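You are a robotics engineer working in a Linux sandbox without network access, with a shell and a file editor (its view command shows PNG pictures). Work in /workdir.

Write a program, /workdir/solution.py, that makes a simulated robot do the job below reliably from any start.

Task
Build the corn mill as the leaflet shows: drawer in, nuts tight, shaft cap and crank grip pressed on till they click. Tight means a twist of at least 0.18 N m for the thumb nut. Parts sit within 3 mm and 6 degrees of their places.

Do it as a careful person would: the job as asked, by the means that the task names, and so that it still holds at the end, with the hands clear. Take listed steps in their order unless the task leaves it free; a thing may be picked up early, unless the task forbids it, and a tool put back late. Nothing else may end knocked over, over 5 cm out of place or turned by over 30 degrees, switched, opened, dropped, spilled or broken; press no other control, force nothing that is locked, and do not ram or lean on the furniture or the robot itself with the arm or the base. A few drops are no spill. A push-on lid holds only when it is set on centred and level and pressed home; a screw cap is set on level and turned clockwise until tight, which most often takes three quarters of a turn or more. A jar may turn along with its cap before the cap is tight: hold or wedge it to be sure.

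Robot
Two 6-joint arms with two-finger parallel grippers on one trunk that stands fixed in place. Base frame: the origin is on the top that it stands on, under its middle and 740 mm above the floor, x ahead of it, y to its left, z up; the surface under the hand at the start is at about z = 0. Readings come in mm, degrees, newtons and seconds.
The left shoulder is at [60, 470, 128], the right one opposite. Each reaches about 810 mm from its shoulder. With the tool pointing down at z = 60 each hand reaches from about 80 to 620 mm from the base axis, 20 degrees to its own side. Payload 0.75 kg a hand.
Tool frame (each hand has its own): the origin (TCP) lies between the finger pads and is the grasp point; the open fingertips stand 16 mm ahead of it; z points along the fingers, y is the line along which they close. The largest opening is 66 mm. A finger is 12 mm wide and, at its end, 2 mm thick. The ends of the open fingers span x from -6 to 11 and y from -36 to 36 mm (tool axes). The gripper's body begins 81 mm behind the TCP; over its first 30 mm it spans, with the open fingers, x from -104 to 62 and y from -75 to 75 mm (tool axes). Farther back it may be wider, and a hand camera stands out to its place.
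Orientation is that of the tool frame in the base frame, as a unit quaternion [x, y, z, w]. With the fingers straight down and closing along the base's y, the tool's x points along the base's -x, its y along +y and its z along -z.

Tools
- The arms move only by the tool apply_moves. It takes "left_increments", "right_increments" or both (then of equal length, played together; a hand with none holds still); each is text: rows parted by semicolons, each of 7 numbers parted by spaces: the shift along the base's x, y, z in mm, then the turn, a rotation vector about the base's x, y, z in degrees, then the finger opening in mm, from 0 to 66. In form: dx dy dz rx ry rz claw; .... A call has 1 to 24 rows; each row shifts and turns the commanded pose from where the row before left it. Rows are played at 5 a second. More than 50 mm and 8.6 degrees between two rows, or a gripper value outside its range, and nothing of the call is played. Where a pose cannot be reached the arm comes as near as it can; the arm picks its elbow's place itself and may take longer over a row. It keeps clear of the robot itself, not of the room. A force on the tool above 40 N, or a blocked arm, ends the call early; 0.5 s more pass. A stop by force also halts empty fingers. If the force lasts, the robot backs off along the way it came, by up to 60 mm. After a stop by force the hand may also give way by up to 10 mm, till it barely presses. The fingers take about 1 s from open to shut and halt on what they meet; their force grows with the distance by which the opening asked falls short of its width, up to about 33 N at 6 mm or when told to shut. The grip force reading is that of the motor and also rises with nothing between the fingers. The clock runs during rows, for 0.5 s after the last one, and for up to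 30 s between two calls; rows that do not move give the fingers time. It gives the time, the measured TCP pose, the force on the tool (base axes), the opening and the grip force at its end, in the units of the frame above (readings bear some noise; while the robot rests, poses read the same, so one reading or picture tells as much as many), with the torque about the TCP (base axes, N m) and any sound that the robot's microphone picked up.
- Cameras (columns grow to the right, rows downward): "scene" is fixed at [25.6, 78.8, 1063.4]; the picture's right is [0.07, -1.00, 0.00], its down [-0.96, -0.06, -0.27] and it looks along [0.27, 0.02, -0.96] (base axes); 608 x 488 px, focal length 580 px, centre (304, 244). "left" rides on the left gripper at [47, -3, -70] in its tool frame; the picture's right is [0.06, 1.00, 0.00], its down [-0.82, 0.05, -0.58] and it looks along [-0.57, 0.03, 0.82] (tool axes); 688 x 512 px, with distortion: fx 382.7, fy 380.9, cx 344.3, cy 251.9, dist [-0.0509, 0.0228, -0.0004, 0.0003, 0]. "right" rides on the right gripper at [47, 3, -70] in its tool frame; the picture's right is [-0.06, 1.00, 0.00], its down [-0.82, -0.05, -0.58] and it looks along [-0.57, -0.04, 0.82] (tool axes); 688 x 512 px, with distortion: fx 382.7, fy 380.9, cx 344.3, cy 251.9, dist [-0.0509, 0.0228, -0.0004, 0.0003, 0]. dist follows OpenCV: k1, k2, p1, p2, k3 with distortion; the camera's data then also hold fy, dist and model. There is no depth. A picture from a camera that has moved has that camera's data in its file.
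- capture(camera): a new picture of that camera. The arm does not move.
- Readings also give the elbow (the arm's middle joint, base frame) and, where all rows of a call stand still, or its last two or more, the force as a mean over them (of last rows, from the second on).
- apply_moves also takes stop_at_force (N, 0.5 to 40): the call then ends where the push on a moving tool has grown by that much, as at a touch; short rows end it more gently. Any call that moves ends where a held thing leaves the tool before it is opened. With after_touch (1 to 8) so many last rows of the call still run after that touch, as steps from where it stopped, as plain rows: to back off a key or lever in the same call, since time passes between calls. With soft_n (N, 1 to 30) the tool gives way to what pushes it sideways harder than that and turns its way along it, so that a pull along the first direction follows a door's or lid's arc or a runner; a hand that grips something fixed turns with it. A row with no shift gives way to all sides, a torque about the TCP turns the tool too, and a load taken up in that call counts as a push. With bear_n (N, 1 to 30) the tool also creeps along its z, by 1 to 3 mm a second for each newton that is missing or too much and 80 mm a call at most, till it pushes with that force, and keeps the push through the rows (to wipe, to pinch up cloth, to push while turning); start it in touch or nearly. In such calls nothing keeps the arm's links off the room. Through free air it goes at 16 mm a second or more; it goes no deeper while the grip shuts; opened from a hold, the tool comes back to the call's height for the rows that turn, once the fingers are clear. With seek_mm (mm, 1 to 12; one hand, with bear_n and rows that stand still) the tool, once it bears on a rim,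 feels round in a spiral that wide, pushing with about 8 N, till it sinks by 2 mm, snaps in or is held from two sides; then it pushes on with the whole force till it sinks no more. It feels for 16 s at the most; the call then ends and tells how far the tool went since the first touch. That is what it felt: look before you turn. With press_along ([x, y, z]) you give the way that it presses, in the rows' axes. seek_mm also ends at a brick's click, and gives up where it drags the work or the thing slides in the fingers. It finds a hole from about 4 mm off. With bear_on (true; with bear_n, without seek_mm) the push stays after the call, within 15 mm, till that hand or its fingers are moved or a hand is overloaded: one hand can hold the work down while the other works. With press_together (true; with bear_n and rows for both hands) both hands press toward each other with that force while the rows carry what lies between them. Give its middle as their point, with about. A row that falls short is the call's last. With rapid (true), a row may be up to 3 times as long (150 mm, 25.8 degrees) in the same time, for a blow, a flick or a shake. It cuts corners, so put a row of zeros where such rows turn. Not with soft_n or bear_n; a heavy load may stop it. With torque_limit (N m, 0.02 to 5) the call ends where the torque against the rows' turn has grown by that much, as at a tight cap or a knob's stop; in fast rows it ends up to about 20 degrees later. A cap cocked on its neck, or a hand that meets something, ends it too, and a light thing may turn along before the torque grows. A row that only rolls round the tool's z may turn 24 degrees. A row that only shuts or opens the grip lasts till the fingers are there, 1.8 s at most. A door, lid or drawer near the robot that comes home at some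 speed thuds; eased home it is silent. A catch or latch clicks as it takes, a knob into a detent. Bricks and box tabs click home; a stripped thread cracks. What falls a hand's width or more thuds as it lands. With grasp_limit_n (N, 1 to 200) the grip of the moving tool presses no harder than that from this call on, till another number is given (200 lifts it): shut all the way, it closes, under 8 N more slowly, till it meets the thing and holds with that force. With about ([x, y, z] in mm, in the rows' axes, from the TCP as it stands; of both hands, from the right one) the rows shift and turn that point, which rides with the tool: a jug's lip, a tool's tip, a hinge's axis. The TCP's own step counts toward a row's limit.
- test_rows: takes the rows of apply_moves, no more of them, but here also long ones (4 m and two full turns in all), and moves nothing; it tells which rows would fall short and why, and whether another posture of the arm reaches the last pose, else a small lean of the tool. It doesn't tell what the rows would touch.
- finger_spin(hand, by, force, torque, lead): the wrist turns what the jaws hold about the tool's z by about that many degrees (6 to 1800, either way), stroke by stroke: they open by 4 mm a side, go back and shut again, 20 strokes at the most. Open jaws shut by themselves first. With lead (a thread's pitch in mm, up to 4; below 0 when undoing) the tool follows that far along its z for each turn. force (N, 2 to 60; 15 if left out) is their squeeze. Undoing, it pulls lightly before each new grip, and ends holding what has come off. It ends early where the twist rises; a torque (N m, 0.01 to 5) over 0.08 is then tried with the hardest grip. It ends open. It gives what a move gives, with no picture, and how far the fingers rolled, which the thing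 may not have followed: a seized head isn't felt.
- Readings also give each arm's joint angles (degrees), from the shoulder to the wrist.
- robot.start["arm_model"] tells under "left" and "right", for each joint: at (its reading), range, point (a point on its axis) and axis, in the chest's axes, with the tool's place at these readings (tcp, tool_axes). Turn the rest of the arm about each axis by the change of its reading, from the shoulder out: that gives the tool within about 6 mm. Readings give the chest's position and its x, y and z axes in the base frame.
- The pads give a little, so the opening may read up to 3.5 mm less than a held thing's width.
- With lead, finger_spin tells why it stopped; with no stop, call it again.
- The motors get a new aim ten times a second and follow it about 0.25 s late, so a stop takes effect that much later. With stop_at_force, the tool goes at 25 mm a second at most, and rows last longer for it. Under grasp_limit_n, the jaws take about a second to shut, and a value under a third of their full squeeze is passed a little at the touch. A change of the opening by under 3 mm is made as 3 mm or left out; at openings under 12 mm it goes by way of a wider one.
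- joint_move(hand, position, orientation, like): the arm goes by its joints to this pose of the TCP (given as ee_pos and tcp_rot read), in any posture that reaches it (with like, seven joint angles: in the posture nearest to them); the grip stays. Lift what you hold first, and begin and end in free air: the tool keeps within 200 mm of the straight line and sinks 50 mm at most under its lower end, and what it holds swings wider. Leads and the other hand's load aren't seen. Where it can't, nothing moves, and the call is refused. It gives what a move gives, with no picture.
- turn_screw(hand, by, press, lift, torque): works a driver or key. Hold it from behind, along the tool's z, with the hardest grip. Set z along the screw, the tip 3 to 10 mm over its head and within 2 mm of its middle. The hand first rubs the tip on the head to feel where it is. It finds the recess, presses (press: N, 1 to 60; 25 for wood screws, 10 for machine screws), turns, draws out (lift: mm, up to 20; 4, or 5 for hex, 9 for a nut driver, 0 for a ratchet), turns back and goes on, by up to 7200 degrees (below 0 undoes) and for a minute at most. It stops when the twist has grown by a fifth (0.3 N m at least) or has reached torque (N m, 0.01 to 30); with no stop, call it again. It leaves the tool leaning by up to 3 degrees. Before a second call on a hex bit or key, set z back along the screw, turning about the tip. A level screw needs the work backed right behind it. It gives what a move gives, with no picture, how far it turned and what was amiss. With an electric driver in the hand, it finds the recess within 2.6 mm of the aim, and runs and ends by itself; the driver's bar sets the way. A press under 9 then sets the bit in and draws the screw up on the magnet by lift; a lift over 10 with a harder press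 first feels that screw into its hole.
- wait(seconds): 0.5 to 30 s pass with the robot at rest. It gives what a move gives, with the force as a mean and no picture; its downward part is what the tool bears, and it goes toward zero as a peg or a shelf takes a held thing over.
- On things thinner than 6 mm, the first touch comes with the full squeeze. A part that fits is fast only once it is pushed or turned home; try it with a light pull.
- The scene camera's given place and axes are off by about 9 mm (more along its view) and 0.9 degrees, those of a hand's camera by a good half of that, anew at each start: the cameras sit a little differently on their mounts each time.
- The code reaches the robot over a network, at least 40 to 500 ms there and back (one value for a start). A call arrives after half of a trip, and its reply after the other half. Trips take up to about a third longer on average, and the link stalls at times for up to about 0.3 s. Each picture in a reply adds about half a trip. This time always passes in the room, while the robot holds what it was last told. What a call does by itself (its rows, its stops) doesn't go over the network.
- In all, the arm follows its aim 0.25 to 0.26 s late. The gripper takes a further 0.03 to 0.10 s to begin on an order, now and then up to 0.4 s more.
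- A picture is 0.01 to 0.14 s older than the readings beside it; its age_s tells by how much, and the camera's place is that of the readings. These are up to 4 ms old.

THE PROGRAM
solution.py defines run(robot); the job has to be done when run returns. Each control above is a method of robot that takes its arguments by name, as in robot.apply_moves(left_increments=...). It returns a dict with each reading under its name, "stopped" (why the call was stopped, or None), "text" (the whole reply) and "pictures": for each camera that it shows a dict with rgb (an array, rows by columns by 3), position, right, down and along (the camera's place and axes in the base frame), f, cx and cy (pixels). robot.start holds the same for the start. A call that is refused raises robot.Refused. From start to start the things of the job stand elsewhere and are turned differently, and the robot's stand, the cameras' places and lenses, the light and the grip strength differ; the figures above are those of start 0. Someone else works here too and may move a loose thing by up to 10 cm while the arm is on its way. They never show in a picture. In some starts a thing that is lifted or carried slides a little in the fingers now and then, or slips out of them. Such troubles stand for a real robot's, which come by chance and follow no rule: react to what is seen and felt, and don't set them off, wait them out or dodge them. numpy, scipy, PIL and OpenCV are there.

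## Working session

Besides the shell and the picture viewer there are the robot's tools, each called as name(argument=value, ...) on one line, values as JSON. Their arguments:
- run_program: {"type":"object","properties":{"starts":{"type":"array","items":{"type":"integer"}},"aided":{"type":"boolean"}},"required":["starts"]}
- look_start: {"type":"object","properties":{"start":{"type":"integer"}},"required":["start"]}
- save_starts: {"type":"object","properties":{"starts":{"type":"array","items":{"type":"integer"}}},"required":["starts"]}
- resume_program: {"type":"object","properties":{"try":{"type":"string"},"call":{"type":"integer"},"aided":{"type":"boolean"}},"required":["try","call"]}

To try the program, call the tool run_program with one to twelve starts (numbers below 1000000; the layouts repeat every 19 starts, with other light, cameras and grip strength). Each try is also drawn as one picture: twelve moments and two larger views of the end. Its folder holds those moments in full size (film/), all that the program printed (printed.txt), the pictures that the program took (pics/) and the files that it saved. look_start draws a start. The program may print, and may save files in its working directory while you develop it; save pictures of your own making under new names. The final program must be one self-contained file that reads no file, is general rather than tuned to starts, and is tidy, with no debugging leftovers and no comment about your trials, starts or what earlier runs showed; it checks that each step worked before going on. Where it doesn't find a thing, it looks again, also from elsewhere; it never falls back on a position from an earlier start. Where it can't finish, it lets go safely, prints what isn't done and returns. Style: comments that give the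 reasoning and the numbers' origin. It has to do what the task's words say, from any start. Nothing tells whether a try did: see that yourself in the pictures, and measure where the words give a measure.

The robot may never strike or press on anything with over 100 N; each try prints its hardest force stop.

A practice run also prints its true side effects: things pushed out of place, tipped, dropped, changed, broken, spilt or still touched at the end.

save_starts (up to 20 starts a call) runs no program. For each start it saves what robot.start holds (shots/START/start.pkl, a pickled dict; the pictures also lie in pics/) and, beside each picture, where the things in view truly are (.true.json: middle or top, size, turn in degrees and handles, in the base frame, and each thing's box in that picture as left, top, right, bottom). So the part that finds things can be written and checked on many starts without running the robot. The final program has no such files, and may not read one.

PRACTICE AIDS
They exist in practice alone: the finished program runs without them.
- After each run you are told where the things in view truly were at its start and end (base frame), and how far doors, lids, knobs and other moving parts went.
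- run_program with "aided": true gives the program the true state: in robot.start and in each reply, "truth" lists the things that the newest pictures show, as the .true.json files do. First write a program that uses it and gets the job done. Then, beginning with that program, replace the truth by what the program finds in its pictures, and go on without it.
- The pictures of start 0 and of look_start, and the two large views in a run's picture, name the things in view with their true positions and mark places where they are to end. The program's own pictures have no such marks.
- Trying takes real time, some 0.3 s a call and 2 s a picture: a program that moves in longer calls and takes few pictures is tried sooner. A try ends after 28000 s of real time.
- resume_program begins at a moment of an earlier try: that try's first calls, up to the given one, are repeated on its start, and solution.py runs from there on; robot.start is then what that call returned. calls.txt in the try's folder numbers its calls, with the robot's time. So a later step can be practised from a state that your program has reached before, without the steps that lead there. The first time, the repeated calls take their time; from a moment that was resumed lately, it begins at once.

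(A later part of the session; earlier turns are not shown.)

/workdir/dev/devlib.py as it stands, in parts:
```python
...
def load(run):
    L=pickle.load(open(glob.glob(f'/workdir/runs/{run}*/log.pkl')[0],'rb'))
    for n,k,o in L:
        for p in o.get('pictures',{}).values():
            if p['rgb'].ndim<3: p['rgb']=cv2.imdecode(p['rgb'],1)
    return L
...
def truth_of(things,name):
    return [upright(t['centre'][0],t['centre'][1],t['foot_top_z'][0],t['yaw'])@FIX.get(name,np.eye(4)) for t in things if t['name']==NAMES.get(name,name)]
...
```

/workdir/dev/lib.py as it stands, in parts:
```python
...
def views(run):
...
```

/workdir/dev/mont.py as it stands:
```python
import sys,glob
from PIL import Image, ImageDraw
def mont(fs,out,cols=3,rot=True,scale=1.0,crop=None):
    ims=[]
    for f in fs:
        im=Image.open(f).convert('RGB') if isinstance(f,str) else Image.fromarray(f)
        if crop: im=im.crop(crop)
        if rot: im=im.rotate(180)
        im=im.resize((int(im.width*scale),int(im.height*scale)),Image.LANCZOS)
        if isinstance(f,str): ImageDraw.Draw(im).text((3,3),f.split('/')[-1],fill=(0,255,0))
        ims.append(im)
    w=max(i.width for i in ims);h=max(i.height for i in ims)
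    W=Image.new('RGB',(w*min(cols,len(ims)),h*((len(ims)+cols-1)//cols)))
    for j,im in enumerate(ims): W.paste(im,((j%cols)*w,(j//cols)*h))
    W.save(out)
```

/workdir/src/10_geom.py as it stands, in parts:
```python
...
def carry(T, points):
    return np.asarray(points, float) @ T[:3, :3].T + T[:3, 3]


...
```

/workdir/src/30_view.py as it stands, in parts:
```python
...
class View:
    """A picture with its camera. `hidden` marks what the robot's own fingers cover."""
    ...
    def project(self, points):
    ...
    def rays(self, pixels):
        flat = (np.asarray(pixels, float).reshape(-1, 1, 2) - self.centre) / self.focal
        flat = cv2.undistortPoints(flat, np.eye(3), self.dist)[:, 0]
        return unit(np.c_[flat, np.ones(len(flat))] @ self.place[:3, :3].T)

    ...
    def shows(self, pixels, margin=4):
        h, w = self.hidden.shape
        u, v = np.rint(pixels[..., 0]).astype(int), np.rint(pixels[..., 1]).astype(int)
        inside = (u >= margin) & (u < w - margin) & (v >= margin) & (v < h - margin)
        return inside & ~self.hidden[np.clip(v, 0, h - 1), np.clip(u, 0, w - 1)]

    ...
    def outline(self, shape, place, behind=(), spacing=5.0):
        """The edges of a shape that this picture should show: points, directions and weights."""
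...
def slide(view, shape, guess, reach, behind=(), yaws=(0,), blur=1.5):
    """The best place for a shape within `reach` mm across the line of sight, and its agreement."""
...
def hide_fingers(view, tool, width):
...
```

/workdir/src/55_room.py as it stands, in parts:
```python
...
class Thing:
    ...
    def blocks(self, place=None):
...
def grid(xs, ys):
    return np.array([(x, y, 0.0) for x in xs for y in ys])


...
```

run_program(starts=[19,20,21,22,23,24,25,26,27,28], aided=true)

```text
start 19: the program ran to its end; ended at 62 s after 34 calls; force stops 0; side effects: none; picture: runs/023_start19/film.png
truly, at the start (base frame, mm): mill body middle [337.0, 115.0, 92.0], turned 178.0 degrees; meal drawer middle [379.0, 380.0, 29.0], turned -90.0 degrees; burr spring middle [219.0, -166.0, 11.0], turned -85.0 degrees; burr shaft middle [428.0, -148.0, 67.0], turned -85.0 degrees; ring burr middle [434.0, -210.0, 24.0], turned -85.0 degrees; hopper middle [230.0, 366.0, 36.0], turned 150.0 degrees; brass pillar middle [298.0, -94.0, 43.0], turned -85.0 degrees; brass pillar middle [358.0, -89.0, 43.0], turned -85.0 degrees; mill bridge middle [370.0, 270.0, 10.0], turned -90.0 degrees; shaft collar middle [423.0, -84.0, 15.0], turned -85.0 degrees; crank middle [327.0, -223.0, 16.0], turned -85.0 degrees; thumb nut middle [284.0, -161.0, 12.0], turned -85.0 degrees; thumb nut middle [349.0, -155.0, 12.0], turned -85.0 degrees; crank grip middle [224.0, -101.0, 23.0], turned -85.0 degrees; shaft cap middle [225.0, 280.0, 13.0], turned -90.0 degrees; mill burr tray middle [329.0, -157.0, 10.0], turned -85.0 degrees
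truly, at the end (base frame, mm): mill body middle [337.0, 115.0, 92.0], turned 178.0 degrees; meal drawer middle [379.0, 380.0, 29.0], turned -90.0 degrees; burr spring middle [219.0, -166.0, 11.0], turned -85.0 degrees; burr shaft middle [428.0, -148.0, 67.0], turned -85.0 degrees; ring burr middle [434.0, -210.0, 24.0], turned -85.0 degrees; hopper middle [230.0, 366.0, 36.0], turned 150.0 degrees; brass pillar middle [298.0, -94.0, 43.0], turned -85.0 degrees; brass pillar middle [358.0, -89.0, 43.0], turned -85.0 degrees; mill bridge middle [370.0, 270.0, 10.0], turned -90.0 degrees; shaft collar middle [423.0, -84.0, 15.0], turned -85.0 degrees; crank middle [327.0, -223.0, 16.0], turned -85.0 degrees; thumb nut middle [284.0, -161.0, 12.0], turned -85.0 degrees; thumb nut middle [349.0, -155.0, 12.0], turned -85.0 degrees; crank grip middle [224.0, -101.0, 23.0], turned -85.0 degrees; shaft cap middle [225.0, 280.0, 13.0], turned -90.0 degrees; dishcloth middle [272.0, -521.0, 18.0], its own corners [[263.0, -433.0, 3.0], [205.0, -556.0, 1.0], [315.0, -616.0, 1.0], [358.0, -407.0, 1.0]], 29% lying open

start 20: the program ran to its end; ended at 55 s after 34 calls; force stops 0; side effects: none; picture: runs/023_start20/film.png
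truly, at the start (base frame, mm): mill body middle [378.0, 32.0, 92.0], turned 14.0 degrees; meal drawer middle [430.0, 330.0, 29.0], turned -90.0 degrees; burr spring middle [262.0, -233.0, 11.0], turned -90.0 degrees; burr shaft middle [472.0, -233.0, 67.0], turned -90.0 degrees; ring burr middle [472.0, -295.0, 24.0], turned -90.0 degrees; hopper middle [157.0, 315.0, 32.0], turned -140.0 degrees; brass pillar middle [348.0, -168.0, 43.0], turned -90.0 degrees; brass pillar middle [408.0, -168.0, 43.0], turned -90.0 degrees; mill bridge middle [420.0, 220.0, 10.0], turned -90.0 degrees; shaft collar middle [473.0, -168.0, 15.0], turned -90.0 degrees; crank middle [365.0, -299.0, 16.0], turned -90.0 degrees; thumb nut middle [327.0, -233.0, 12.0], turned -90.0 degrees; thumb nut middle [392.0, -233.0, 12.0], turned -90.0 degrees; crank grip middle [273.0, -168.0, 23.0], turned -90.0 degrees; shaft cap middle [275.0, 230.0, 13.0], turned -90.0 degrees; mill burr tray middle [372.0, -233.0, 10.0], turned -90.0 degrees
truly, at the end (base frame, mm): mill body middle [378.0, 32.0, 92.0], turned 14.0 degrees; meal drawer middle [430.0, 330.0, 29.0], turned -90.0 degrees; burr spring middle [262.0, -233.0, 11.0], turned -90.0 degrees; burr shaft middle [472.0, -233.0, 67.0], turned -90.0 degrees; ring burr middle [472.0, -295.0, 24.0], turned -90.0 degrees; hopper middle [157.0, 315.0, 32.0], turned -140.0 degrees; brass pillar middle [348.0, -168.0, 43.0], turned -90.0 degrees; brass pillar middle [408.0, -168.0, 43.0], turned -90.0 degrees; mill bridge middle [420.0, 220.0, 10.0], turned -90.0 degrees; shaft collar middle [473.0, -168.0, 15.0], turned -90.0 degrees; crank middle [365.0, -299.0, 16.0], turned -90.0 degrees; thumb nut middle [327.0, -233.0, 12.0], turned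 -90.0 degrees; thumb nut middle [392.0, -233.0, 12.0], turned -90.0 degrees; crank grip middle [273.0, -168.0, 23.0], turned -90.0 degrees; shaft cap middle [275.0, 230.0, 13.0], turned -90.0 degrees; dishcloth middle [322.0, -571.0, 18.0], its own corners [[313.0, -483.0, 3.0], [255.0, -606.0, 1.0], [365.0, -666.0, 1.0], [408.0, -457.0, 1.0]], 29% lying open

start 21: the program ran to its end; ended at 68 s after 34 calls; force stops 0; side effects: none; picture: runs/023_start21/film.png
truly, at the start (base frame, mm): mill body middle [351.0, 132.0, 92.0], turned -78.0 degrees; meal drawer middle [427.0, 425.0, 29.0], turned -91.0 degrees; burr spring middle [260.0, -130.0, 11.0], turned -90.0 degrees; burr shaft middle [470.0, -130.0, 67.0], turned -90.0 degrees; ring burr middle [470.0, -192.0, 24.0], turned -90.0 degrees; hopper middle [252.0, 459.0, 36.0], turned 158.0 degrees; brass pillar middle [345.0, -65.0, 43.0], turned -90.0 degrees; brass pillar middle [405.0, -65.0, 43.0], turned -90.0 degrees; mill bridge middle [415.0, 315.0, 10.0], turned -91.0 degrees; shaft collar middle [470.0, -65.0, 15.0], turned -90.0 degrees; crank middle [363.0, -196.0, 16.0], turned -90.0 degrees; thumb nut middle [325.0, -130.0, 12.0], turned -90.0 degrees; thumb nut middle [390.0, -130.0, 12.0], turned -90.0 degrees; crank grip middle [270.0, -65.0, 23.0], turned -90.0 degrees; shaft cap middle [271.0, 328.0, 13.0], turned -91.0 degrees; mill burr tray middle [370.0, -130.0, 10.0], turned -90.0 degrees
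truly, at the end (base frame, mm): mill body middle [351.0, 132.0, 92.0], turned -78.0 degrees; meal drawer middle [427.0, 425.0, 29.0], turned -91.0 degrees; burr spring middle [260.0, -130.0, 11.0], turned -90.0 degrees; burr shaft middle [470.0, -130.0, 67.0], turned -90.0 degrees; ring burr middle [470.0, -192.0, 24.0], turned -90.0 degrees; hopper middle [252.0, 459.0, 36.0], turned 158.0 degrees; brass pillar middle [345.0, -65.0, 43.0], turned -90.0 degrees; brass pillar middle [405.0, -65.0, 43.0], turned -90.0 degrees; mill bridge middle [415.0, 315.0, 10.0], turned -91.0 degrees; shaft collar middle [470.0, -65.0, 15.0], turned -90.0 degrees; crank middle [363.0, -196.0, 16.0], turned -90.0 degrees; thumb nut middle [325.0, -130.0, 12.0], turned -90.0 degrees; thumb nut middle [390.0, -130.0, 12.0], turned -90.0 degrees; crank grip middle [270.0, -65.0, 23.0], turned -90.0 degrees; shaft cap middle [271.0, 328.0, 13.0], turned -91.0 degrees; dishcloth middle [322.0, -471.0, 18.0], its own corners [[313.0, -383.0, 3.0], [255.0, -506.0, 1.0], [365.0, -566.0, 1.0], [408.0, -357.0, 1.0]], 29% lying open

start 22: the program ran to its end; ended at 59 s after 34 calls; force stops 0; side effects: none; picture: runs/023_start22/film.png
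truly, at the start (base frame, mm): mill body middle [364.0, 113.0, 92.0], turned -31.0 degrees; meal drawer middle [429.0, 430.0, 29.0], turned -90.0 degrees; burr shaft middle [470.0, -130.0, 67.0], turned -90.0 degrees; ring burr middle [470.0, -192.0, 24.0], turned -90.0 degrees; hopper middle [253.0, 457.0, 36.0], turned 120.0 degrees; brass pillar middle [345.0, -65.0, 43.0], turned -90.0 degrees; brass pillar middle [405.0, -65.0, 43.0], turned -90.0 degrees; mill bridge middle [420.0, 320.0, 10.0], turned -90.0 degrees; shaft collar middle [470.0, -65.0, 15.0], turned -90.0 degrees; crank middle [363.0, -196.0, 16.0], turned -90.0 degrees; thumb nut middle [325.0, -130.0, 12.0], turned -90.0 degrees; thumb nut middle [390.0, -130.0, 12.0], turned -90.0 degrees; crank grip middle [270.0, -65.0, 23.0], turned -90.0 degrees; shaft cap middle [275.0, 330.0, 13.0], turned -90.0 degrees; mill burr tray middle [370.0, -130.0, 10.0], turned -90.0 degrees; mill drawer tray middle [370.0, 390.0, 6.0], turned -90.0 degrees
truly, at the end (base frame, mm): mill body middle [364.0, 113.0, 92.0], turned -31.0 degrees; meal drawer middle [429.0, 430.0, 29.0], turned -90.0 degrees; burr spring middle [260.0, -130.0, 11.0], turned -90.0 degrees; burr shaft middle [470.0, -130.0, 67.0], turned -90.0 degrees; ring burr middle [470.0, -192.0, 24.0], turned -90.0 degrees; hopper middle [253.0, 457.0, 36.0], turned 120.0 degrees; brass pillar middle [345.0, -65.0, 43.0], turned -90.0 degrees; brass pillar middle [405.0, -65.0, 43.0], turned -90.0 degrees; mill bridge middle [420.0, 320.0, 10.0], turned -90.0 degrees; shaft collar middle [470.0, -65.0, 15.0], turned -90.0 degrees; crank middle [363.0, -196.0, 16.0], turned -90.0 degrees; thumb nut middle [325.0, -130.0, 12.0], turned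 -90.0 degrees; thumb nut middle [390.0, -130.0, 12.0], turned -90.0 degrees; crank grip middle [270.0, -65.0, 23.0], turned -90.0 degrees; shaft cap middle [275.0, 330.0, 13.0], turned -90.0 degrees; dishcloth middle [322.0, -471.0, 18.0], its own corners [[313.0, -383.0, 3.0], [255.0, -506.0, 1.0], [365.0, -566.0, 1.0], [408.0, -357.0, 1.0]], 29% lying open

start 23: the program ran to its end; ended at 61 s after 35 calls; force stops 0; side effects: none; picture: runs/023_start23/film.png
truly, at the start (base frame, mm): mill body middle [433.0, -9.0, 92.0], turned 102.0 degrees; meal drawer middle [429.0, 330.0, 29.0], turned -90.0 degrees; burr spring middle [267.0, -236.0, 11.0], turned -88.0 degrees; burr shaft middle [476.0, -228.0, 67.0], turned -88.0 degrees; ring burr middle [479.0, -290.0, 24.0], turned -88.0 degrees; hopper middle [154.0, 320.0, 32.0], turned 138.0 degrees; brass pillar middle [349.0, -168.0, 43.0], turned -88.0 degrees; brass pillar middle [409.0, -166.0, 43.0], turned -88.0 degrees; mill bridge middle [420.0, 220.0, 10.0], turned -90.0 degrees; shaft collar middle [474.0, -163.0, 15.0], turned -88.0 degrees; crank middle [371.0, -298.0, 16.0], turned -88.0 degrees; thumb nut middle [331.0, -233.0, 12.0], turned -88.0 degrees; thumb nut middle [396.0, -231.0, 12.0], turned -88.0 degrees; crank grip middle [274.0, -171.0, 23.0], turned -88.0 degrees; shaft cap middle [275.0, 230.0, 13.0], turned -90.0 degrees; mill drawer tray middle [370.0, 290.0, 6.0], turned -90.0 degrees
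truly, at the end (base frame, mm): mill body middle [433.0, -9.0, 92.0], turned 102.0 degrees; meal drawer middle [429.0, 330.0, 29.0], turned -90.0 degrees; burr spring middle [267.0, -236.0, 11.0], turned -88.0 degrees; burr shaft middle [476.0, -228.0, 67.0], turned -88.0 degrees; ring burr middle [479.0, -290.0, 24.0], turned -88.0 degrees; hopper middle [154.0, 320.0, 32.0], turned 138.0 degrees; brass pillar middle [349.0, -168.0, 43.0], turned -88.0 degrees; brass pillar middle [409.0, -166.0, 43.0], turned -88.0 degrees; mill bridge middle [420.0, 220.0, 10.0], turned -90.0 degrees; shaft collar middle [474.0, -163.0, 15.0], turned -88.0 degrees; crank middle [371.0, -298.0, 16.0], turned -88.0 degrees; thumb nut middle [331.0, -233.0, 12.0], turned -88.0 degrees; thumb nut middle [396.0, -231.0, 12.0], turned -88.0 degrees; crank grip middle [274.0, -171.0, 23.0], turned -88.0 degrees; shaft cap middle [275.0, 230.0, 13.0], turned -90.0 degrees; dishcloth middle [323.0, -570.0, 18.0], its own corners [[313.0, -483.0, 3.0], [255.0, -606.0, 1.0], [365.0, -666.0, 1.0], [408.0, -456.0, 1.0]], 29% lying open

start 24: the program ran to its end; ended at 54 s after 34 calls; force stops 0; side effects: none; picture: runs/023_start24/film.png
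truly, at the start (base frame, mm): mill body middle [394.0, 107.0, 92.0], turned -167.0 degrees; meal drawer middle [430.0, 430.0, 29.0], turned -90.0 degrees; burr spring middle [260.0, -130.0, 11.0], turned -90.0 degrees; burr shaft middle [470.0, -130.0, 67.0], turned -90.0 degrees; ring burr middle [470.0, -192.0, 24.0], turned -90.0 degrees; hopper middle [235.0, 539.0, 32.0], turned 150.0 degrees; brass pillar middle [345.0, -65.0, 43.0], turned -90.0 degrees; brass pillar middle [405.0, -65.0, 43.0], turned -90.0 degrees; mill bridge middle [420.0, 320.0, 10.0], turned -90.0 degrees; shaft collar middle [470.0, -65.0, 15.0], turned -90.0 degrees; crank middle [363.0, -196.0, 16.0], turned -90.0 degrees; thumb nut middle [325.0, -130.0, 12.0], turned -90.0 degrees; thumb nut middle [390.0, -130.0, 12.0], turned -90.0 degrees; crank grip middle [270.0, -65.0, 23.0], turned -90.0 degrees; shaft cap middle [275.0, 330.0, 13.0], turned -90.0 degrees; mill burr tray middle [370.0, -130.0, 10.0], turned -90.0 degrees
truly, at the end (base frame, mm): mill body middle [394.0, 107.0, 92.0], turned -167.0 degrees; meal drawer middle [430.0, 430.0, 29.0], turned -90.0 degrees; burr spring middle [260.0, -130.0, 11.0], turned -90.0 degrees; burr shaft middle [470.0, -130.0, 67.0], turned -90.0 degrees; ring burr middle [470.0, -192.0, 24.0], turned -90.0 degrees; hopper middle [235.0, 539.0, 32.0], turned 150.0 degrees; brass pillar middle [345.0, -65.0, 43.0], turned -90.0 degrees; brass pillar middle [405.0, -65.0, 43.0], turned -90.0 degrees; mill bridge middle [420.0, 320.0, 10.0], turned -90.0 degrees; shaft collar middle [470.0, -65.0, 15.0], turned -90.0 degrees; crank middle [363.0, -196.0, 16.0], turned -90.0 degrees; thumb nut middle [325.0, -130.0, 12.0], turned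 -90.0 degrees; thumb nut middle [390.0, -130.0, 12.0], turned -90.0 degrees; crank grip middle [270.0, -65.0, 23.0], turned -90.0 degrees; shaft cap middle [275.0, 330.0, 13.0], turned -90.0 degrees; dishcloth middle [322.0, -471.0, 18.0], its own corners [[313.0, -383.0, 3.0], [255.0, -506.0, 1.0], [365.0, -566.0, 1.0], [408.0, -357.0, 1.0]], 29% lying open

start 25: the program ran to its end; ended at 59 s after 34 calls; force stops 0; side effects: none; picture: runs/023_start25/film.png
truly, at the start (base frame, mm): mill body middle [317.0, 130.0, 92.0], turned -77.0 degrees; meal drawer middle [379.0, 430.0, 29.0], turned -90.0 degrees; burr spring middle [210.0, -130.0, 11.0], turned -90.0 degrees; burr shaft middle [420.0, -130.0, 67.0], turned -90.0 degrees; ring burr middle [420.0, -192.0, 24.0], turned -90.0 degrees; hopper middle [235.0, 435.0, 36.0], turned -90.0 degrees; brass pillar middle [295.0, -65.0, 43.0], turned -90.0 degrees; brass pillar middle [355.0, -65.0, 43.0], turned -90.0 degrees; mill bridge middle [370.0, 320.0, 10.0], turned -90.0 degrees; shaft collar middle [420.0, -65.0, 15.0], turned -90.0 degrees; crank middle [313.0, -196.0, 16.0], turned -90.0 degrees; thumb nut middle [275.0, -130.0, 12.0], turned -90.0 degrees; thumb nut middle [340.0, -130.0, 12.0], turned -90.0 degrees; crank grip middle [220.0, -65.0, 23.0], turned -90.0 degrees; shaft cap middle [225.0, 330.0, 13.0], turned -90.0 degrees; mill burr tray middle [320.0, -130.0, 10.0], turned -90.0 degrees
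truly, at the end (base frame, mm): mill body middle [317.0, 130.0, 92.0], turned -77.0 degrees; meal drawer middle [379.0, 430.0, 29.0], turned -90.0 degrees; burr spring middle [210.0, -130.0, 11.0], turned -90.0 degrees; burr shaft middle [420.0, -130.0, 67.0], turned -90.0 degrees; ring burr middle [420.0, -192.0, 24.0], turned -90.0 degrees; hopper middle [235.0, 435.0, 36.0], turned -90.0 degrees; brass pillar middle [295.0, -65.0, 43.0], turned -90.0 degrees; brass pillar middle [355.0, -65.0, 43.0], turned -90.0 degrees; mill bridge middle [370.0, 320.0, 10.0], turned -90.0 degrees; shaft collar middle [420.0, -65.0, 15.0], turned -90.0 degrees; crank middle [313.0, -196.0, 16.0], turned -90.0 degrees; thumb nut middle [275.0, -130.0, 12.0], turned -90.0 degrees; thumb nut middle [340.0, -130.0, 12.0], turned -90.0 degrees; crank grip middle [220.0, -65.0, 23.0], turned -90.0 degrees; shaft cap middle [225.0, 330.0, 13.0], turned -90.0 degrees; dishcloth middle [273.0, -470.0, 18.0], its own corners [[263.0, -383.0, 3.0], [205.0, -506.0, 1.0], [315.0, -566.0, 1.0], [358.0, -356.0, 1.0]], 29% lying open

start 26: the program ran to its end; ended at 54 s after 34 calls; force stops 0; side effects: none; picture: runs/023_start26/film.png
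truly, at the start (base frame, mm): mill body middle [336.0, 54.0, 92.0], turned -145.0 degrees; meal drawer middle [420.0, 333.0, 29.0], turned -87.0 degrees; burr spring middle [260.0, -227.0, 11.0], turned -90.0 degrees; burr shaft middle [470.0, -226.0, 67.0], turned -90.0 degrees; ring burr middle [471.0, -288.0, 24.0], turned -90.0 degrees; hopper middle [248.0, 328.0, 36.0], turned -53.0 degrees; brass pillar middle [345.0, -162.0, 43.0], turned -90.0 degrees; brass pillar middle [405.0, -162.0, 43.0], turned -90.0 degrees; mill bridge middle [417.0, 223.0, 10.0], turned -87.0 degrees; shaft collar middle [470.0, -161.0, 15.0], turned -90.0 degrees; crank middle [363.0, -293.0, 16.0], turned -90.0 degrees; thumb nut middle [325.0, -227.0, 12.0], turned -90.0 degrees; thumb nut middle [390.0, -227.0, 12.0], turned -90.0 degrees; crank grip middle [270.0, -162.0, 23.0], turned -90.0 degrees; shaft cap middle [272.0, 224.0, 13.0], turned -87.0 degrees; mill burr tray middle [370.0, -227.0, 10.0], turned -90.0 degrees
truly, at the end (base frame, mm): mill body middle [336.0, 54.0, 92.0], turned -145.0 degrees; meal drawer middle [420.0, 333.0, 29.0], turned -87.0 degrees; burr spring middle [260.0, -227.0, 11.0], turned -90.0 degrees; burr shaft middle [470.0, -226.0, 67.0], turned -90.0 degrees; ring burr middle [471.0, -288.0, 24.0], turned -90.0 degrees; hopper middle [248.0, 328.0, 36.0], turned -53.0 degrees; brass pillar middle [345.0, -162.0, 43.0], turned -90.0 degrees; brass pillar middle [405.0, -162.0, 43.0], turned -90.0 degrees; mill bridge middle [417.0, 223.0, 10.0], turned -87.0 degrees; shaft collar middle [470.0, -161.0, 15.0], turned -90.0 degrees; crank middle [363.0, -293.0, 16.0], turned -90.0 degrees; thumb nut middle [325.0, -227.0, 12.0],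 turned -90.0 degrees; thumb nut middle [390.0, -227.0, 12.0], turned -90.0 degrees; crank grip middle [270.0, -162.0, 23.0], turned -90.0 degrees; shaft cap middle [272.0, 224.0, 13.0], turned -87.0 degrees; dishcloth middle [322.0, -571.0, 18.0], its own corners [[313.0, -483.0, 3.0], [255.0, -606.0, 1.0], [365.0, -666.0, 1.0], [408.0, -457.0, 1.0]], 29% lying open

start 27: the program ran to its end; ended at 50 s after 33 calls; force stops 0; side effects: none; picture: runs/023_start27/film.png
truly, at the start (base frame, mm): mill body middle [307.0, 10.0, 92.0], turned -123.0 degrees; meal drawer middle [429.0, 330.0, 29.0], turned -90.0 degrees; burr spring middle [258.0, -229.0, 11.0], turned -93.0 degrees; burr shaft middle [468.0, -238.0, 67.0], turned -93.0 degrees; ring burr middle [465.0, -300.0, 24.0], turned -93.0 degrees; hopper middle [144.0, 311.0, 32.0], turned -148.0 degrees; brass pillar middle [346.0, -168.0, 43.0], turned -93.0 degrees; brass pillar middle [406.0, -171.0, 43.0], turned -93.0 degrees; mill bridge middle [420.0, 220.0, 10.0], turned -90.0 degrees; shaft collar middle [471.0, -174.0, 15.0], turned -93.0 degrees; crank middle [357.0, -299.0, 16.0], turned -93.0 degrees; thumb nut middle [323.0, -232.0, 12.0], turned -93.0 degrees; thumb nut middle [388.0, -235.0, 12.0], turned -93.0 degrees; crank grip middle [271.0, -164.0, 23.0], turned -93.0 degrees; shaft cap middle [275.0, 230.0, 13.0], turned -90.0 degrees; mill burr tray middle [368.0, -234.0, 10.0], turned -93.0 degrees
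truly, at the end (base frame, mm): mill body middle [307.0, 10.0, 92.0], turned -123.0 degrees; meal drawer middle [429.0, 330.0, 29.0], turned -90.0 degrees; burr spring middle [258.0, -229.0, 11.0], turned -93.0 degrees; burr shaft middle [468.0, -238.0, 67.0], turned -93.0 degrees; ring burr middle [465.0, -300.0, 24.0], turned -93.0 degrees; hopper middle [144.0, 311.0, 32.0], turned -148.0 degrees; brass pillar middle [346.0, -168.0, 43.0], turned -93.0 degrees; brass pillar middle [406.0, -171.0, 43.0], turned -93.0 degrees; mill bridge middle [420.0, 220.0, 10.0], turned -90.0 degrees; shaft collar middle [471.0, -174.0, 15.0], turned -93.0 degrees; crank middle [357.0, -299.0, 16.0], turned -93.0 degrees; thumb nut middle [323.0, -232.0, 12.0], turned -93.0 degrees; thumb nut middle [388.0, -235.0, 12.0], turned -93.0 degrees; crank grip middle [271.0, -164.0, 23.0], turned -93.0 degrees; shaft cap middle [275.0, 230.0, 13.0], turned -90.0 degrees; dishcloth middle [323.0, -570.0, 18.0], its own corners [[313.0, -483.0, 3.0], [255.0, -606.0, 1.0], [365.0, -666.0, 1.0], [408.0, -456.0, 1.0]], 29% lying open

start 28: the program ran to its end; ended at 69 s after 34 calls; force stops 0; side effects: none; picture: runs/023_start28/film.png
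truly, at the start (base frame, mm): mill body middle [355.0, 48.0, 92.0], turned -132.0 degrees; meal drawer middle [380.0, 380.0, 29.0], turned -90.0 degrees; burr spring middle [210.0, -180.0, 11.0], turned -90.0 degrees; burr shaft middle [420.0, -180.0, 67.0], turned -90.0 degrees; ring burr middle [420.0, -242.0, 24.0], turned -90.0 degrees; hopper middle [141.0, 321.0, 32.0], turned -29.0 degrees; brass pillar middle [295.0, -115.0, 43.0], turned -90.0 degrees; brass pillar middle [355.0, -115.0, 43.0], turned -90.0 degrees; mill bridge middle [370.0, 270.0, 10.0], turned -90.0 degrees; shaft collar middle [420.0, -115.0, 15.0], turned -90.0 degrees; crank middle [313.0, -246.0, 16.0], turned -90.0 degrees; thumb nut middle [275.0, -180.0, 12.0], turned -90.0 degrees; thumb nut middle [340.0, -180.0, 12.0], turned -90.0 degrees; crank grip middle [220.0, -115.0, 23.0], turned -90.0 degrees; shaft cap middle [225.0, 280.0, 13.0], turned -90.0 degrees; mill burr tray middle [320.0, -180.0, 10.0], turned -90.0 degrees
truly, at the end (base frame, mm): mill body middle [355.0, 48.0, 92.0], turned -132.0 degrees; meal drawer middle [380.0, 380.0, 29.0], turned -90.0 degrees; burr spring middle [210.0, -180.0, 11.0], turned -90.0 degrees; burr shaft middle [420.0, -180.0, 67.0], turned -90.0 degrees; ring burr middle [420.0, -242.0, 24.0], turned -90.0 degrees; hopper middle [141.0, 321.0, 32.0], turned -29.0 degrees; brass pillar middle [295.0, -115.0, 43.0], turned -90.0 degrees; brass pillar middle [355.0, -115.0, 43.0], turned -90.0 degrees; mill bridge middle [370.0, 270.0, 10.0], turned -90.0 degrees; shaft collar middle [420.0, -115.0, 15.0], turned -90.0 degrees; crank middle [313.0, -246.0, 16.0], turned -90.0 degrees; thumb nut middle [275.0, -180.0, 12.0],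 turned -90.0 degrees; thumb nut middle [340.0, -180.0, 12.0], turned -90.0 degrees; crank grip middle [220.0, -115.0, 23.0], turned -90.0 degrees; shaft cap middle [225.0, 280.0, 13.0], turned -90.0 degrees; dishcloth middle [272.0, -521.0, 18.0], its own corners [[263.0, -433.0, 3.0], [205.0, -556.0, 1.0], [315.0, -616.0, 1.0], [358.0, -407.0, 1.0]], 29% lying open
```

```bash
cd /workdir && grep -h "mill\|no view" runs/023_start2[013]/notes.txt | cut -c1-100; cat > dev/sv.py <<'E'
import sys; sys.path.insert(0,'/workdir/dev')
from devlib import *
class A: pass
def survey(run):
    L=load(run); V,T=pickle.load(open(glob.glob(f'/workdir/runs/{run}*/views.pkl')[0],'rb')); out=[]
    for d in V:
        v=View(L[d['i']][2]['pictures'][d['hand']],d['place']); v.tool=d['tool']; v.d=d; v.q=d['q']; hide_fingers(v,v.tool,d['width']); out.append(v)
    return out,T,L
E
python3 - <<'E'
import sys; sys.path.insert(0,'/workdir/dev')
from sv import *
V,T,L=survey('023_start20')
ims=[v.rgb.astype('uint8')[::-1,::-1].copy() for v in V]
print([v.d['at'] for v in V])
mont([ims[k] for k in (0,1,2,3,5,6)],'/tmp/a.png',3,False,.8)
E
```

```text
5 mill 0.93 329 [11.7 6.2 -3.3 2.5 -2.8 -4.0]
7 mill 0.93 336 [3.8 1.1 -2.2 1.2 -0.2 0.2]
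9 mill 0.95 356 [0.5 0.5 1.0 0.1 -0.3 0.1]
20 mill 0.91 347 [13.0 -7.9 -8.6 -3.0 -0.3 1.5]
22 mill 0.93 306 [-1.0 0.4 1.9 0.3 0.1 0.2]
24 mill 0.92 307 [0.8 0.7 -0.2 -0.1 -0.1 0.0]
5 mill 0.93 317 [20.1 10.4 -0.4 2.2 -3.0 2.0]
7 mill 0.88 279 [-2.8 0.6 -0.7 -0.2 -0.0 0.0]
9 mill 0.92 286 [-0.0 -0.4 -0.0 -0.0 0.0 0.0]
20 mill 0.93 375 [0.7 7.3 -1.3 -1.0 -0.0 6.4]
22 mill 0.91 287 [0.4 0.0 0.1 0.3 -0.2 -0.0]
24 mill 0.93 335 [1.1 0.2 0.4 -0.1 0.0 -0.1]
6 mill 0.93 350 [5.1 1.1 -1.1 0.9 -1.0 -1.1]
8 mill 0.91 329 [1.2 2.0 -2.0 0.8 0.1 0.0]
10 mill 0.94 315 [1.3 -1.1 0.8 -0.1 -0.2 0.3]
21 mill 0.95 377 [-4.0 21.4 7.9 2.5 -0.6 0.5]
23 mill 0.93 326 [0.6 0.1 0.1 0.1 -0.1 -0.0]
25 mill 0.94 309 [-0.3 0.6 0.1 0.1 0.0 -0.0]
[(340, 80, 0), (330, 330, 0), (190, 400, 0), (330, 330, 50), (170, 170, 0), (340, -180, 0), (340, -180, -50), (250, -200, 0), (420, -160, 0), (330, -380, 0)]
```

View /tmp/a.png

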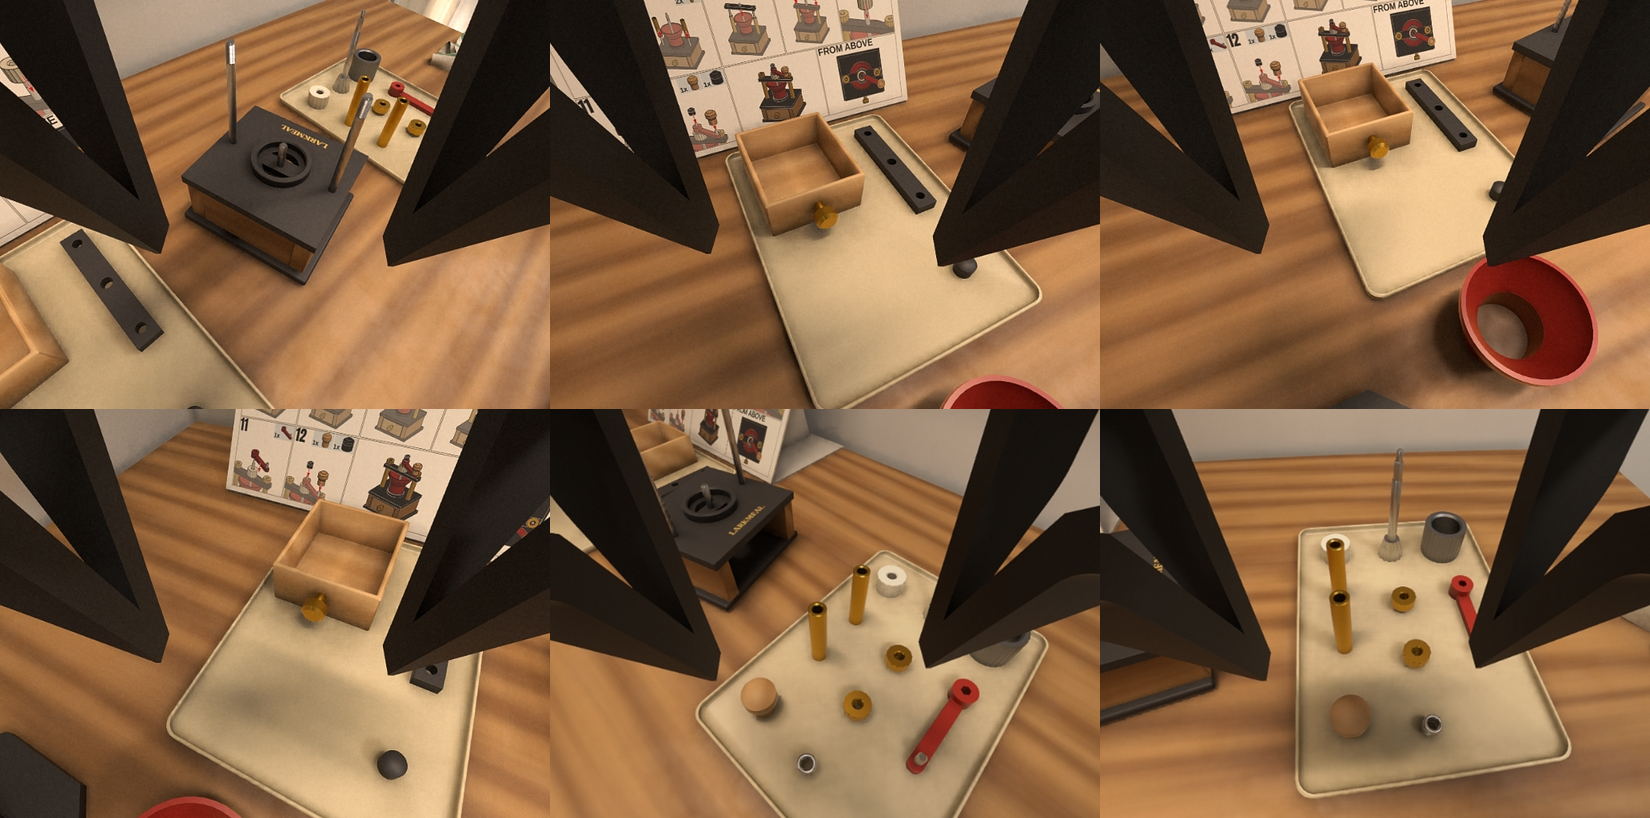

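```bash
cd /workdir && cat dev/lib.py | sed -n 1,91p; cat dev/parts.py
```

```text
import sys,glob,pickle,json
sys.path.insert(0,'/workdir/dev')
for f in ('10_geom','20_solids','30_view'):
    exec(compile(open(f'/workdir/src/{f}.py').read(),f'/workdir/src/{f}.py','exec'))
from kin import Kin,readpose
from mont import mont
np.set_printoptions(precision=2,suppress=True,linewidth=200)
def draw(view,items,scale=2,crop=None,gam=0.7,pad=25):
    im=(255*(view.rgb/255)**gam).astype('uint8')
    im=cv2.resize(im,None,fx=scale,fy=scale,interpolation=cv2.INTER_CUBIC); allp=[]
    for it in items:
        sh,pl=it[:2]; col=it[2] if len(it)>2 else (0,255,0)
        p,r,w=view.outline(sh,pl,it[3] if len(it)>3 else (),4.0)
        px=view.project(carry(pl,p)); allp.append(px)
        for q in (px+.5)*scale-.5: cv2.circle(im,tuple(np.rint(q*16).astype(int)),12,col,-1,cv2.LINE_AA,4)
    if crop=='auto':
        a=np.vstack(allp)
        if len(a)==0: return im
        lo=np.maximum(a.min(0)-pad,0).astype(int); hi=(a.max(0)+pad).astype(int); crop=(lo[0],lo[1],hi[0],hi[1])
    if crop: im=im[int(crop[1]*scale):int(crop[3]*scale),int(crop[0]*scale):int(crop[2]*scale)]
    return np.ascontiguousarray(im)
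def tiles(ims,out,size=440,cols=4):
    o=[]
    for im in ims:
        s=size/max(im.shape[:2]); o.append(cv2.resize(im,None,fx=s,fy=s,interpolation=cv2.INTER_AREA if s<1 else cv2.INTER_CUBIC))
    mont(o,out,cols=cols,rot=False)
def shots(path):
    L=pickle.load(open(path,'rb')); last=None; out=[]
    for n,k,o in L:
        if 'left_ee_pos' in o: last=o
        for c,p in o.get('pictures',{}).items(): out.append((c,p,last))
    return L,out
def calib(make,par,sig,obs,reaches=(6,4,3,2,2,2),verbose=True):
    """obs: list of dict(views=[(view,arg)],guess,doubt,place,behind). make(par,arg)->Shape. sig: prior sigma of free params"""
    names=list(sig); p0=dict(par); par=dict(par)
    for reach in reaches:
        H=np.diag([sig[n]**-2. for n in names]); g=np.array([(par[n]-p0[n])/sig[n]**2 for n in names]); keep=[]; allm=[]
        cache={}
        def sh(k,arg):
            if (k,arg) not in cache:
                q=dict(par)
                if k is not None: q[k]+=1e-3
                cache[k,arg]=make(q,arg)
            return cache[k,arg]
        for o in obs:
            pl=o.setdefault('place',o['guess']); A=[];B=[];M=[];W=[]
            for view,arg in o['views']:
                eye=carry(inverse(pl),view.eye); step=4*np.linalg.norm(eye)/view.focal[0]; s=sh(None,arg)
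                P,T,w=s.edges(eye,step); px=view.project(carry(pl,P))
                k=(w>0)&view.shows(px)&~s.blocks(P,unit(eye-P))
                for b in o.get('behind',()): k&=~b.blocks(carry(pl,P),unit(view.eye-carry(pl,P)))
                if k.sum()<4: continue
                px,n,size=view.trace(carry(pl,P[k]),T[k]@pl[:3,:3].T); off,con=view.edges_near(px,n,reach)
                f=lambda pl,P:((view.project(carry(pl,P))-px)*n).sum(1)
                a=np.column_stack([f(nudged(pl,.02*e),P[k])/.02 for e in np.eye(6)]); b=[]
                for nm in names:
                    P2=sh(nm,arg).edges(eye,step)[0]
                    d=f(pl,P2[k])/1e-3 if len(P2)==len(P) else 0*off
                    b.append(np.where(np.abs(d)<100,d,0))
                A.append(a);B.append(np.column_stack(b));M.append(-off)
                W.append(w[k]*np.minimum(size/np.median(size),1)*np.clip((con-.02)/.06,0,1)/(1+(off/(.3*reach))**2)**2/1.5**2)
            if not A: keep.append(None); continue
            A,B,M,W=np.vstack(A),np.vstack(B),np.concatenate(M),np.concatenate(W)
            pr=np.diag(np.asarray(o['doubt'],float)**-2)
            Haa=A.T@(A*W[:,None])+pr; Hab=A.T@(B*W[:,None]); ga=A.T@(W*M)+pr@gap(pl,o['guess'])
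            X=np.linalg.solve(Haa,np.c_[Hab,ga]); H=H+B.T@(B*W[:,None])-Hab.T@X[:,:-1]; g=g+B.T@(W*M)-Hab.T@X[:,-1]; keep.append(X)
            o['share']=np.mean(np.abs(M)<1); allm.append(M)
        d=-np.linalg.solve(H,g)
        for n,x in zip(names,d): par[n]+=x
        for o,X in zip(obs,keep):
            if X is not None: o['place']=nudged(o['place'],-X[:,-1]-X[:,:-1]@d)
        m=np.concatenate(allm)
    if verbose:
        sd=np.sqrt(np.diag(np.linalg.inv(H)))
        print('med',np.median(np.abs(m)).round(3),'in',np.mean(np.abs(m)<1).round(2),' '.join(f'{n}={par[n]:.2f}({s:.2f})' for n,s in zip(names,sd)))
    return par
def mount_of(ss,h):
    C=np.mean([inverse(readpose(o,h))@View(p).place for p,o in ss],axis=0); u,_,v=np.linalg.svd(C[:3,:3]); C[:3,:3]=u@v
    vs=[View(p,C) for p,o in ss if o[h+'_grip_width']>65][:4]; s=fingers(66)
    c=[slide(vs[0],s,pose(at=C[:3,2]*d),12,blur=2) for d in range(-18,19,4)]
    f=fit(vs,s,np.eye(4),[6,6,6,.3,.3,.3],start=max(c,key=lambda x:x[1])[0])
    return inverse(f.place)@C
def views(run):
    L,S=shots(f'/workdir/runs/{run}/log.pkl'); out=[]; M={}
    for h in ('left','right'): M[h]=mount_of([(p,o) for c,p,o in S if c==h],h)
    for c,p,o in S:
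        if c=='scene': continue
        T=readpose(o,c); v=View(p,T@M[c]); hide_fingers(v,T,o[c+'_grip_width']); v.hand=c; v.o=o; v.tool=T; v.mount=M[c]; out.append(v)
    tr={}
    for t in L[0][2].get('truth',[]): tr.setdefault(t['name'],[]).append(upright(t['centre'][0],t['centre'][1],t['foot_top_z'][0],t['yaw']))
    return L,out,tr
import sys; sys.path.insert(0,'/workdir/dev')
from lib import *
def tube(r,b,h,foot=0): return Lathe([(b,0,-1),(r,0),(r,h,.5),(b,h,.7),(b,0,-1)])
def stadium(y0,y1,r):
    a=np.radians(np.arange(0,181,30)); return [(-r,y1)]+[(-r*np.cos(t),y0-r*np.sin(t)) for t in a]+[(r,y1)]
M={
'burr spring':(lambda p,_:Shape([Lathe([(p['b'],0,-1),(p['r']-1,0),(p['r'],1),(p['r'],13),(p['r']-1,14),(p['b'],p['h'],.7),(p['b'],0,-1)])]),dict(r=8,b=5.3,h=13),['r','b']),
'burr shaft':(lambda p,_:Shape([Lathe([(0,0),(p['r0'],0),(p['r1'],p['z1'],.5),(p['r'],p['z1'],-1),(p['r'],p['z2']),(p['rh'],p['z2'],-1),(p['rh'],p['z3']),(p['rt'],p['z3'],-1),(p['rt'],124.5),(p['rt']-1,126),(0,126)])]),dict(r0=15,r1=8.5,z1=28,r=4.5,z2=101,rh=3.9,z3=115,rt=3),['r0','r1','z1','r','z2','rh','z3','rt']),
'ring burr':(lambda p,_:Shape([tube(p['r'],p['b'],40)]),dict(r=24,b=17),['r','b']),
'hopper':(lambda p,_:Shape([Lathe([(p['b'],0,-1),(p['r'],0),(p['r'],p['z1'],-1),(p['r2'],p['z2']),(p['r2'],64,.3),(p['b2'],64,.5),(p['b'],p['z3'],.5),(p['b'],0,-1)])]),dict(r=27.5,b=24.5,z1=32,r2=43,z2=62,b2=40.5,z3=34),['r','b','z1','r2','b2','z3']),
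'brass pillar':(lambda p,_:Shape([tube(p['r'],p['b'],78)]),dict(r=8,b=5),['r','b']),
'mill bridge':(lambda p,_:Shape([box(-12,12,-72,72,0,12,crease=.3,foot=.6)]+[Line(circle(0,s*p['y'],12,p['b'] if s else p['c'])) for s in(-1,0,1)]),dict(y=58,b=4.7,c=5.2),['y','b','c']),
'shaft collar':(lambda p,_:Shape([tube(p['r'],p['b'],22)]),dict(r=17,b=5.2),['r','b']),
'crank':(lambda p,_:Shape([Lathe([(0,0),(p['r'],0),(p['r'],p['h'],.4),(0,p['h'])]),Line(circle(0,0,p['h'],p['x'],6,30)),Prism(stadium(-p['e'],-5,p['w']),0,p['t'],crease=0,bevel=.8,foot=.6),Lathe([(p['pr'],p['t']),(p['pr'],23),(p['pr']-.7,24),(0,24)],pose(at=(0,-p['l'],0)))]),dict(r=10.5,h=15,x=4.3,e=81,w=6.5,t=8,pr=3.5,l=80),['r','h','x','e','w','t','pr','l']),
'thumb nut':(lambda p,_:Shape([tube(p['r'],p['b'],16)]),dict(r=12.6,b=4),['r','b']),
'crank grip':(lambda p,_:Shape([Lathe([(0,0),(p['s'],0),(p['s'],p['z1'],-1),(p['r'],p['z2']),(p['r'],p['z3'],.3),(p['t'],37),(0,37)])]),dict(s=10,z1=18,r=15,z2=22,z3=32,t=9),['s','z2','r','z3']),
'shaft cap':(lambda p,_:Shape([Lathe([(0,0),(p['r'],0),(p['r'],p['z']),(p['t'],17),(0,17)])]),dict(r=9,z=13,t=5),['r','z']),
'meal drawer':(lambda p,_:Shape([box(-p['x'],p['x'],-p['f'],p['b'],0,49,bevel=1.2,crease=.2,foot=.6),Line([(-p['x']+p['t'],-p['f']+p['tf'],49),(p['x']-p['t'],-p['f']+p['tf'],49),(p['x']-p['t'],p['b']-p['t'],49),(-p['x']+p['t'],p['b']-p['t'],49),(-p['x']+p['t'],-p['f']+p['tf'],49)],weight=.5),
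   Lathe([(p['ks'],0),(p['ks'],p['k1'],-1),(p['kr'],p['k2']),(p['kr'],p['k3'],.3),(p['kr']-3,p['k4']),(0,p['k4'])],pose(turn([90,0,0]),(0,-p['f'],p['kz'])))]),dict(x=51,f=48,b=70.5,t=4,tf=4,ks=4.5,k1=9,kr=11,k2=11,k3=19,k4=22,kz=25),['f','t','tf','ks','kr','k2','k3','k4','kz']),
}
if __name__=='__main__':
  data=[views(r)[1:] for r in ('005_start3','006_start2','006_start18')]; ims=[]
  for name,(mk,par,free) in M.items():
    obs=[]; sh=mk(par,None)
    for V,tr in data:
        for v in V:
            for B in tr[name]:
                if name=='crank': B=B@pose(turn([0,0,0]),(0,39,0))
                d=np.linalg.norm(B[:3,3]-v.eye); c=v.project(B[:3,3]+(0,0,10))
                if d>270 or not v.shows(c,30): continue
                pl,sc=slide(v,sh,B,25,blur=1.5,yaws=(-3,0,3) if name in('crank','mill bridge','meal drawer') else (0,))
                f=fit([v],sh,B,[15,15,4,3,3,4],start=pl,reaches=(6,5,4,3,2))
                if f.share>.55 and f.count>15: obs.append(dict(views=[(v,None)],guess=B,place=f.place,doubt=[15,15,3,2.5,2.5,4],d=d))
    print(name,len(obs),end=' ')
    par=calib(mk,par,{k:1.5 for k in free},obs,(4,3,2,2,2)); obs.sort(key=lambda o:o['d'])
    ims+=[draw(o['views'][0][0],[(mk(par,None),o['place'])],4,'auto',.8,8) for o in obs[:2]]
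  tiles(ims,'/tmp/a.png',300,6)
```

```bash
cd /workdir && cat > /tmp/col.py <<'E'
import sys; sys.path.insert(0,'/workdir/dev')
from sv import *
def sil(view,shape,place):
    p,_,_=view.outline(shape,place,(),6.0)
    if len(p)<5: return None
    px=view.project(carry(place,p)); lo,hi=px.min(0),px.max(0)
    st=max(1.5,np.sqrt(np.prod(hi-lo+1)/900))
    g=np.array([(u,v) for u in np.arange(lo[0],hi[0],st) for v in np.arange(lo[1],hi[1],st)])
    g=g[view.shows(g)]; r=view.rays(g)
    return g[shape.at(place).blocks(np.tile(view.eye,(len(g),1)),r)]
D={}; S={}
for n in range(19,29):
    V,T,L=survey(f'023_start{n}')
    for v in V[1:]:
        def feat(g):
            c=v.smooth[np.rint(g[:,1]).astype(int),np.rint(g[:,0]).astype(int)]+4
            return np.c_[np.log(c[:,0]/c[:,1]),np.log(c[:,2]/c[:,1]),np.log(c[:,1])]
        for kind in list(dict.fromkeys(KIT))+[MILL]:
            for P in truth_of(T,kind.name):
                if np.linalg.norm(P[:3,3]-v.eye)>400 or not v.shows(v.project(P[:3,3]+(0,0,8)),25): continue
                st=slide(v,kind.shape,P,12)[0]
                f=fit([v],kind.shape,P,[8,8,1,.5,.5,3],(),(6,4,3,2),st)
                S.setdefault(kind.name,[]).append((f.share,f.count,*gap(f.place,P)[:3]))
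                if f.share>.45:
                    g=sil(v,kind.shape if kind is not MILL else DECK_SHAPE,f.place)
                    if g is not None and len(g)>10: F=feat(g); D.setdefault(kind.name,[]).append(np.r_[np.median(F,0),np.percentile(F,85,axis=0)-np.percentile(F,15,axis=0)])
        tr=truth_of(T,'burr tray')[0]
        for name,P,z in (('tray',carry(tr,grid(range(-130,131,20),(-95,-30,35,95))),4),('table',grid(range(120,160,8),range(-300,200,20)),0)):
            g=v.project(P+z*UP); g=g[v.shows(g)]
            if len(g)>20: F=feat(g); D.setdefault(name,[]).append(np.r_[np.median(F,0),np.percentile(F,85,axis=0)-np.percentile(F,15,axis=0)])
for k,x in D.items():
    x=np.array(x); print(f'{k:12s}',len(x),'min',x[:,:3].min(0),'med',np.median(x[:,:3],0),'max',x[:,:3].max(0),'spread',np.median(x[:,3:],0))
for k,x in S.items():
    x=np.array(x); print(f'{k:12s}',len(x),'share',np.percentile(x[:,0],[10,50,90]),'n',np.median(x[:,1]),'err sd',np.median(np.abs(x[:,2:]),0))
E
time python3 /tmp/col.py
```

```text
drawer       24 min [ 0.33 -0.57  4.56] med [ 0.37 -0.52  4.74] max [ 0.43 -0.47  5.  ] spread [0.09 0.12 0.57]
hopper       19 min [ 1.1  -0.51  3.17] med [ 1.36 -0.4   3.49] max [ 1.51 -0.36  3.87] spread [0.82 0.16 0.92]
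bridge       22 min [ 0.1  -0.17  3.84] med [ 0.17 -0.13  4.15] max [ 0.23 -0.09  4.41] spread [0.06 0.16 0.28]
shaft cap    33 min [ 0.1  -0.34  3.76] med [ 0.19 -0.15  4.12] max [ 0.24 -0.09  4.37] spread [0.08 0.19 0.56]
mill body    5 min [ 0.09 -0.15  4.04] med [ 0.15 -0.1   4.18] max [ 0.21 -0.1   4.26] spread [0.07 0.12 0.4 ]
tray         56 min [ 0.   -0.33  4.85] med [ 0.14 -0.25  5.31] max [ 0.24 -0.21  5.55] spread [0.11 0.07 0.3 ]
table        29 min [ 0.26 -0.5   4.79] med [ 0.34 -0.42  5.01] max [ 0.39 -0.35  5.26] spread [0.04 0.05 0.16]
spring       34 min [ 0.08 -0.28  4.45] med [ 0.15 -0.18  4.86] max [ 0.23 -0.15  5.09] spread [0.09 0.17 0.64]
burr shaft   27 min [ 0.12 -0.33  4.58] med [ 0.19 -0.29  4.91] max [ 0.24 -0.25  5.05] spread [0.12 0.1  0.43]
ring burr    29 min [ 0.09 -0.28  4.2 ] med [ 0.17 -0.23  4.52] max [ 0.21 -0.19  4.81] spread [0.06 0.17 0.57]
pillar       62 min [ 0.34 -1.52  4.47] med [ 0.42 -1.31  4.79] max [ 0.48 -0.81  5.09] spread [0.1  0.71 0.3 ]
thumb nut    81 min [ 0.   -1.35  4.34] med [ 0.4  -1.21  4.74] max [ 0.45 -0.1   5.55] spread [0.12 0.67 0.31]
collar       23 min [ 0.02 -0.67  4.73] med [ 0.08 -0.18  5.37] max [ 0.29 -0.08  5.53] spread [0.14 0.15 0.49]
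crank        41 min [ 0.49 -0.32  3.79] med [ 1.1  -0.26  4.11] max [ 1.23 -0.15  4.78] spread [0.45 0.09 0.34]
crank grip   35 min [ 0.24 -0.53  4.32] med [ 0.33 -0.46  4.99] max [ 0.39 -0.4   5.31] spread [0.1  0.15 0.61]
drawer       24 share [0.62 0.77 0.82] n 140.5 err sd [3.21 3.39 0.53]
hopper       19 share [0.66 0.79 0.85] n 128.0 err sd [3.25 2.76 0.29]
bridge       22 share [0.89 0.96 0.99] n 113.0 err sd [3.17 3.45 0.36]
shaft cap    33 share [1. 1. 1.] n 21.0 err sd [3.28 3.22 0.03]
mill body    5 share [0.9  0.94 0.97] n 115.0 err sd [6.71 6.02 0.05]
spring       34 share [0.7 0.9 1. ] n 28.5 err sd [3.2  1.07 0.02]
burr shaft   27 share [0.78 0.86 0.9 ] n 84.0 err sd [4.42 2.26 0.11]
ring burr    29 share [0.68 0.73 0.8 ] n 62.0 err sd [3.83 2.4  0.29]
pillar       62 share [0.84 0.92 0.96] n 63.0 err sd [3.24 1.94 0.2 ]
thumb nut    81 share [0.55 0.79 0.91] n 36.0 err sd [4.01 1.66 0.04]
collar       26 share [0.45 0.79 0.86] n 43.5 err sd [5.01 2.19 0.13]
crank        42 share [0.64 0.79 0.89] n 66.5 err sd [3.91 1.96 0.06]
crank grip   35 share [0.8  0.87 0.94] n 38.0 err sd [4.62 0.94 0.04]
real	0m11.750s
user	0m11.368s
sys	0m0.268s
```

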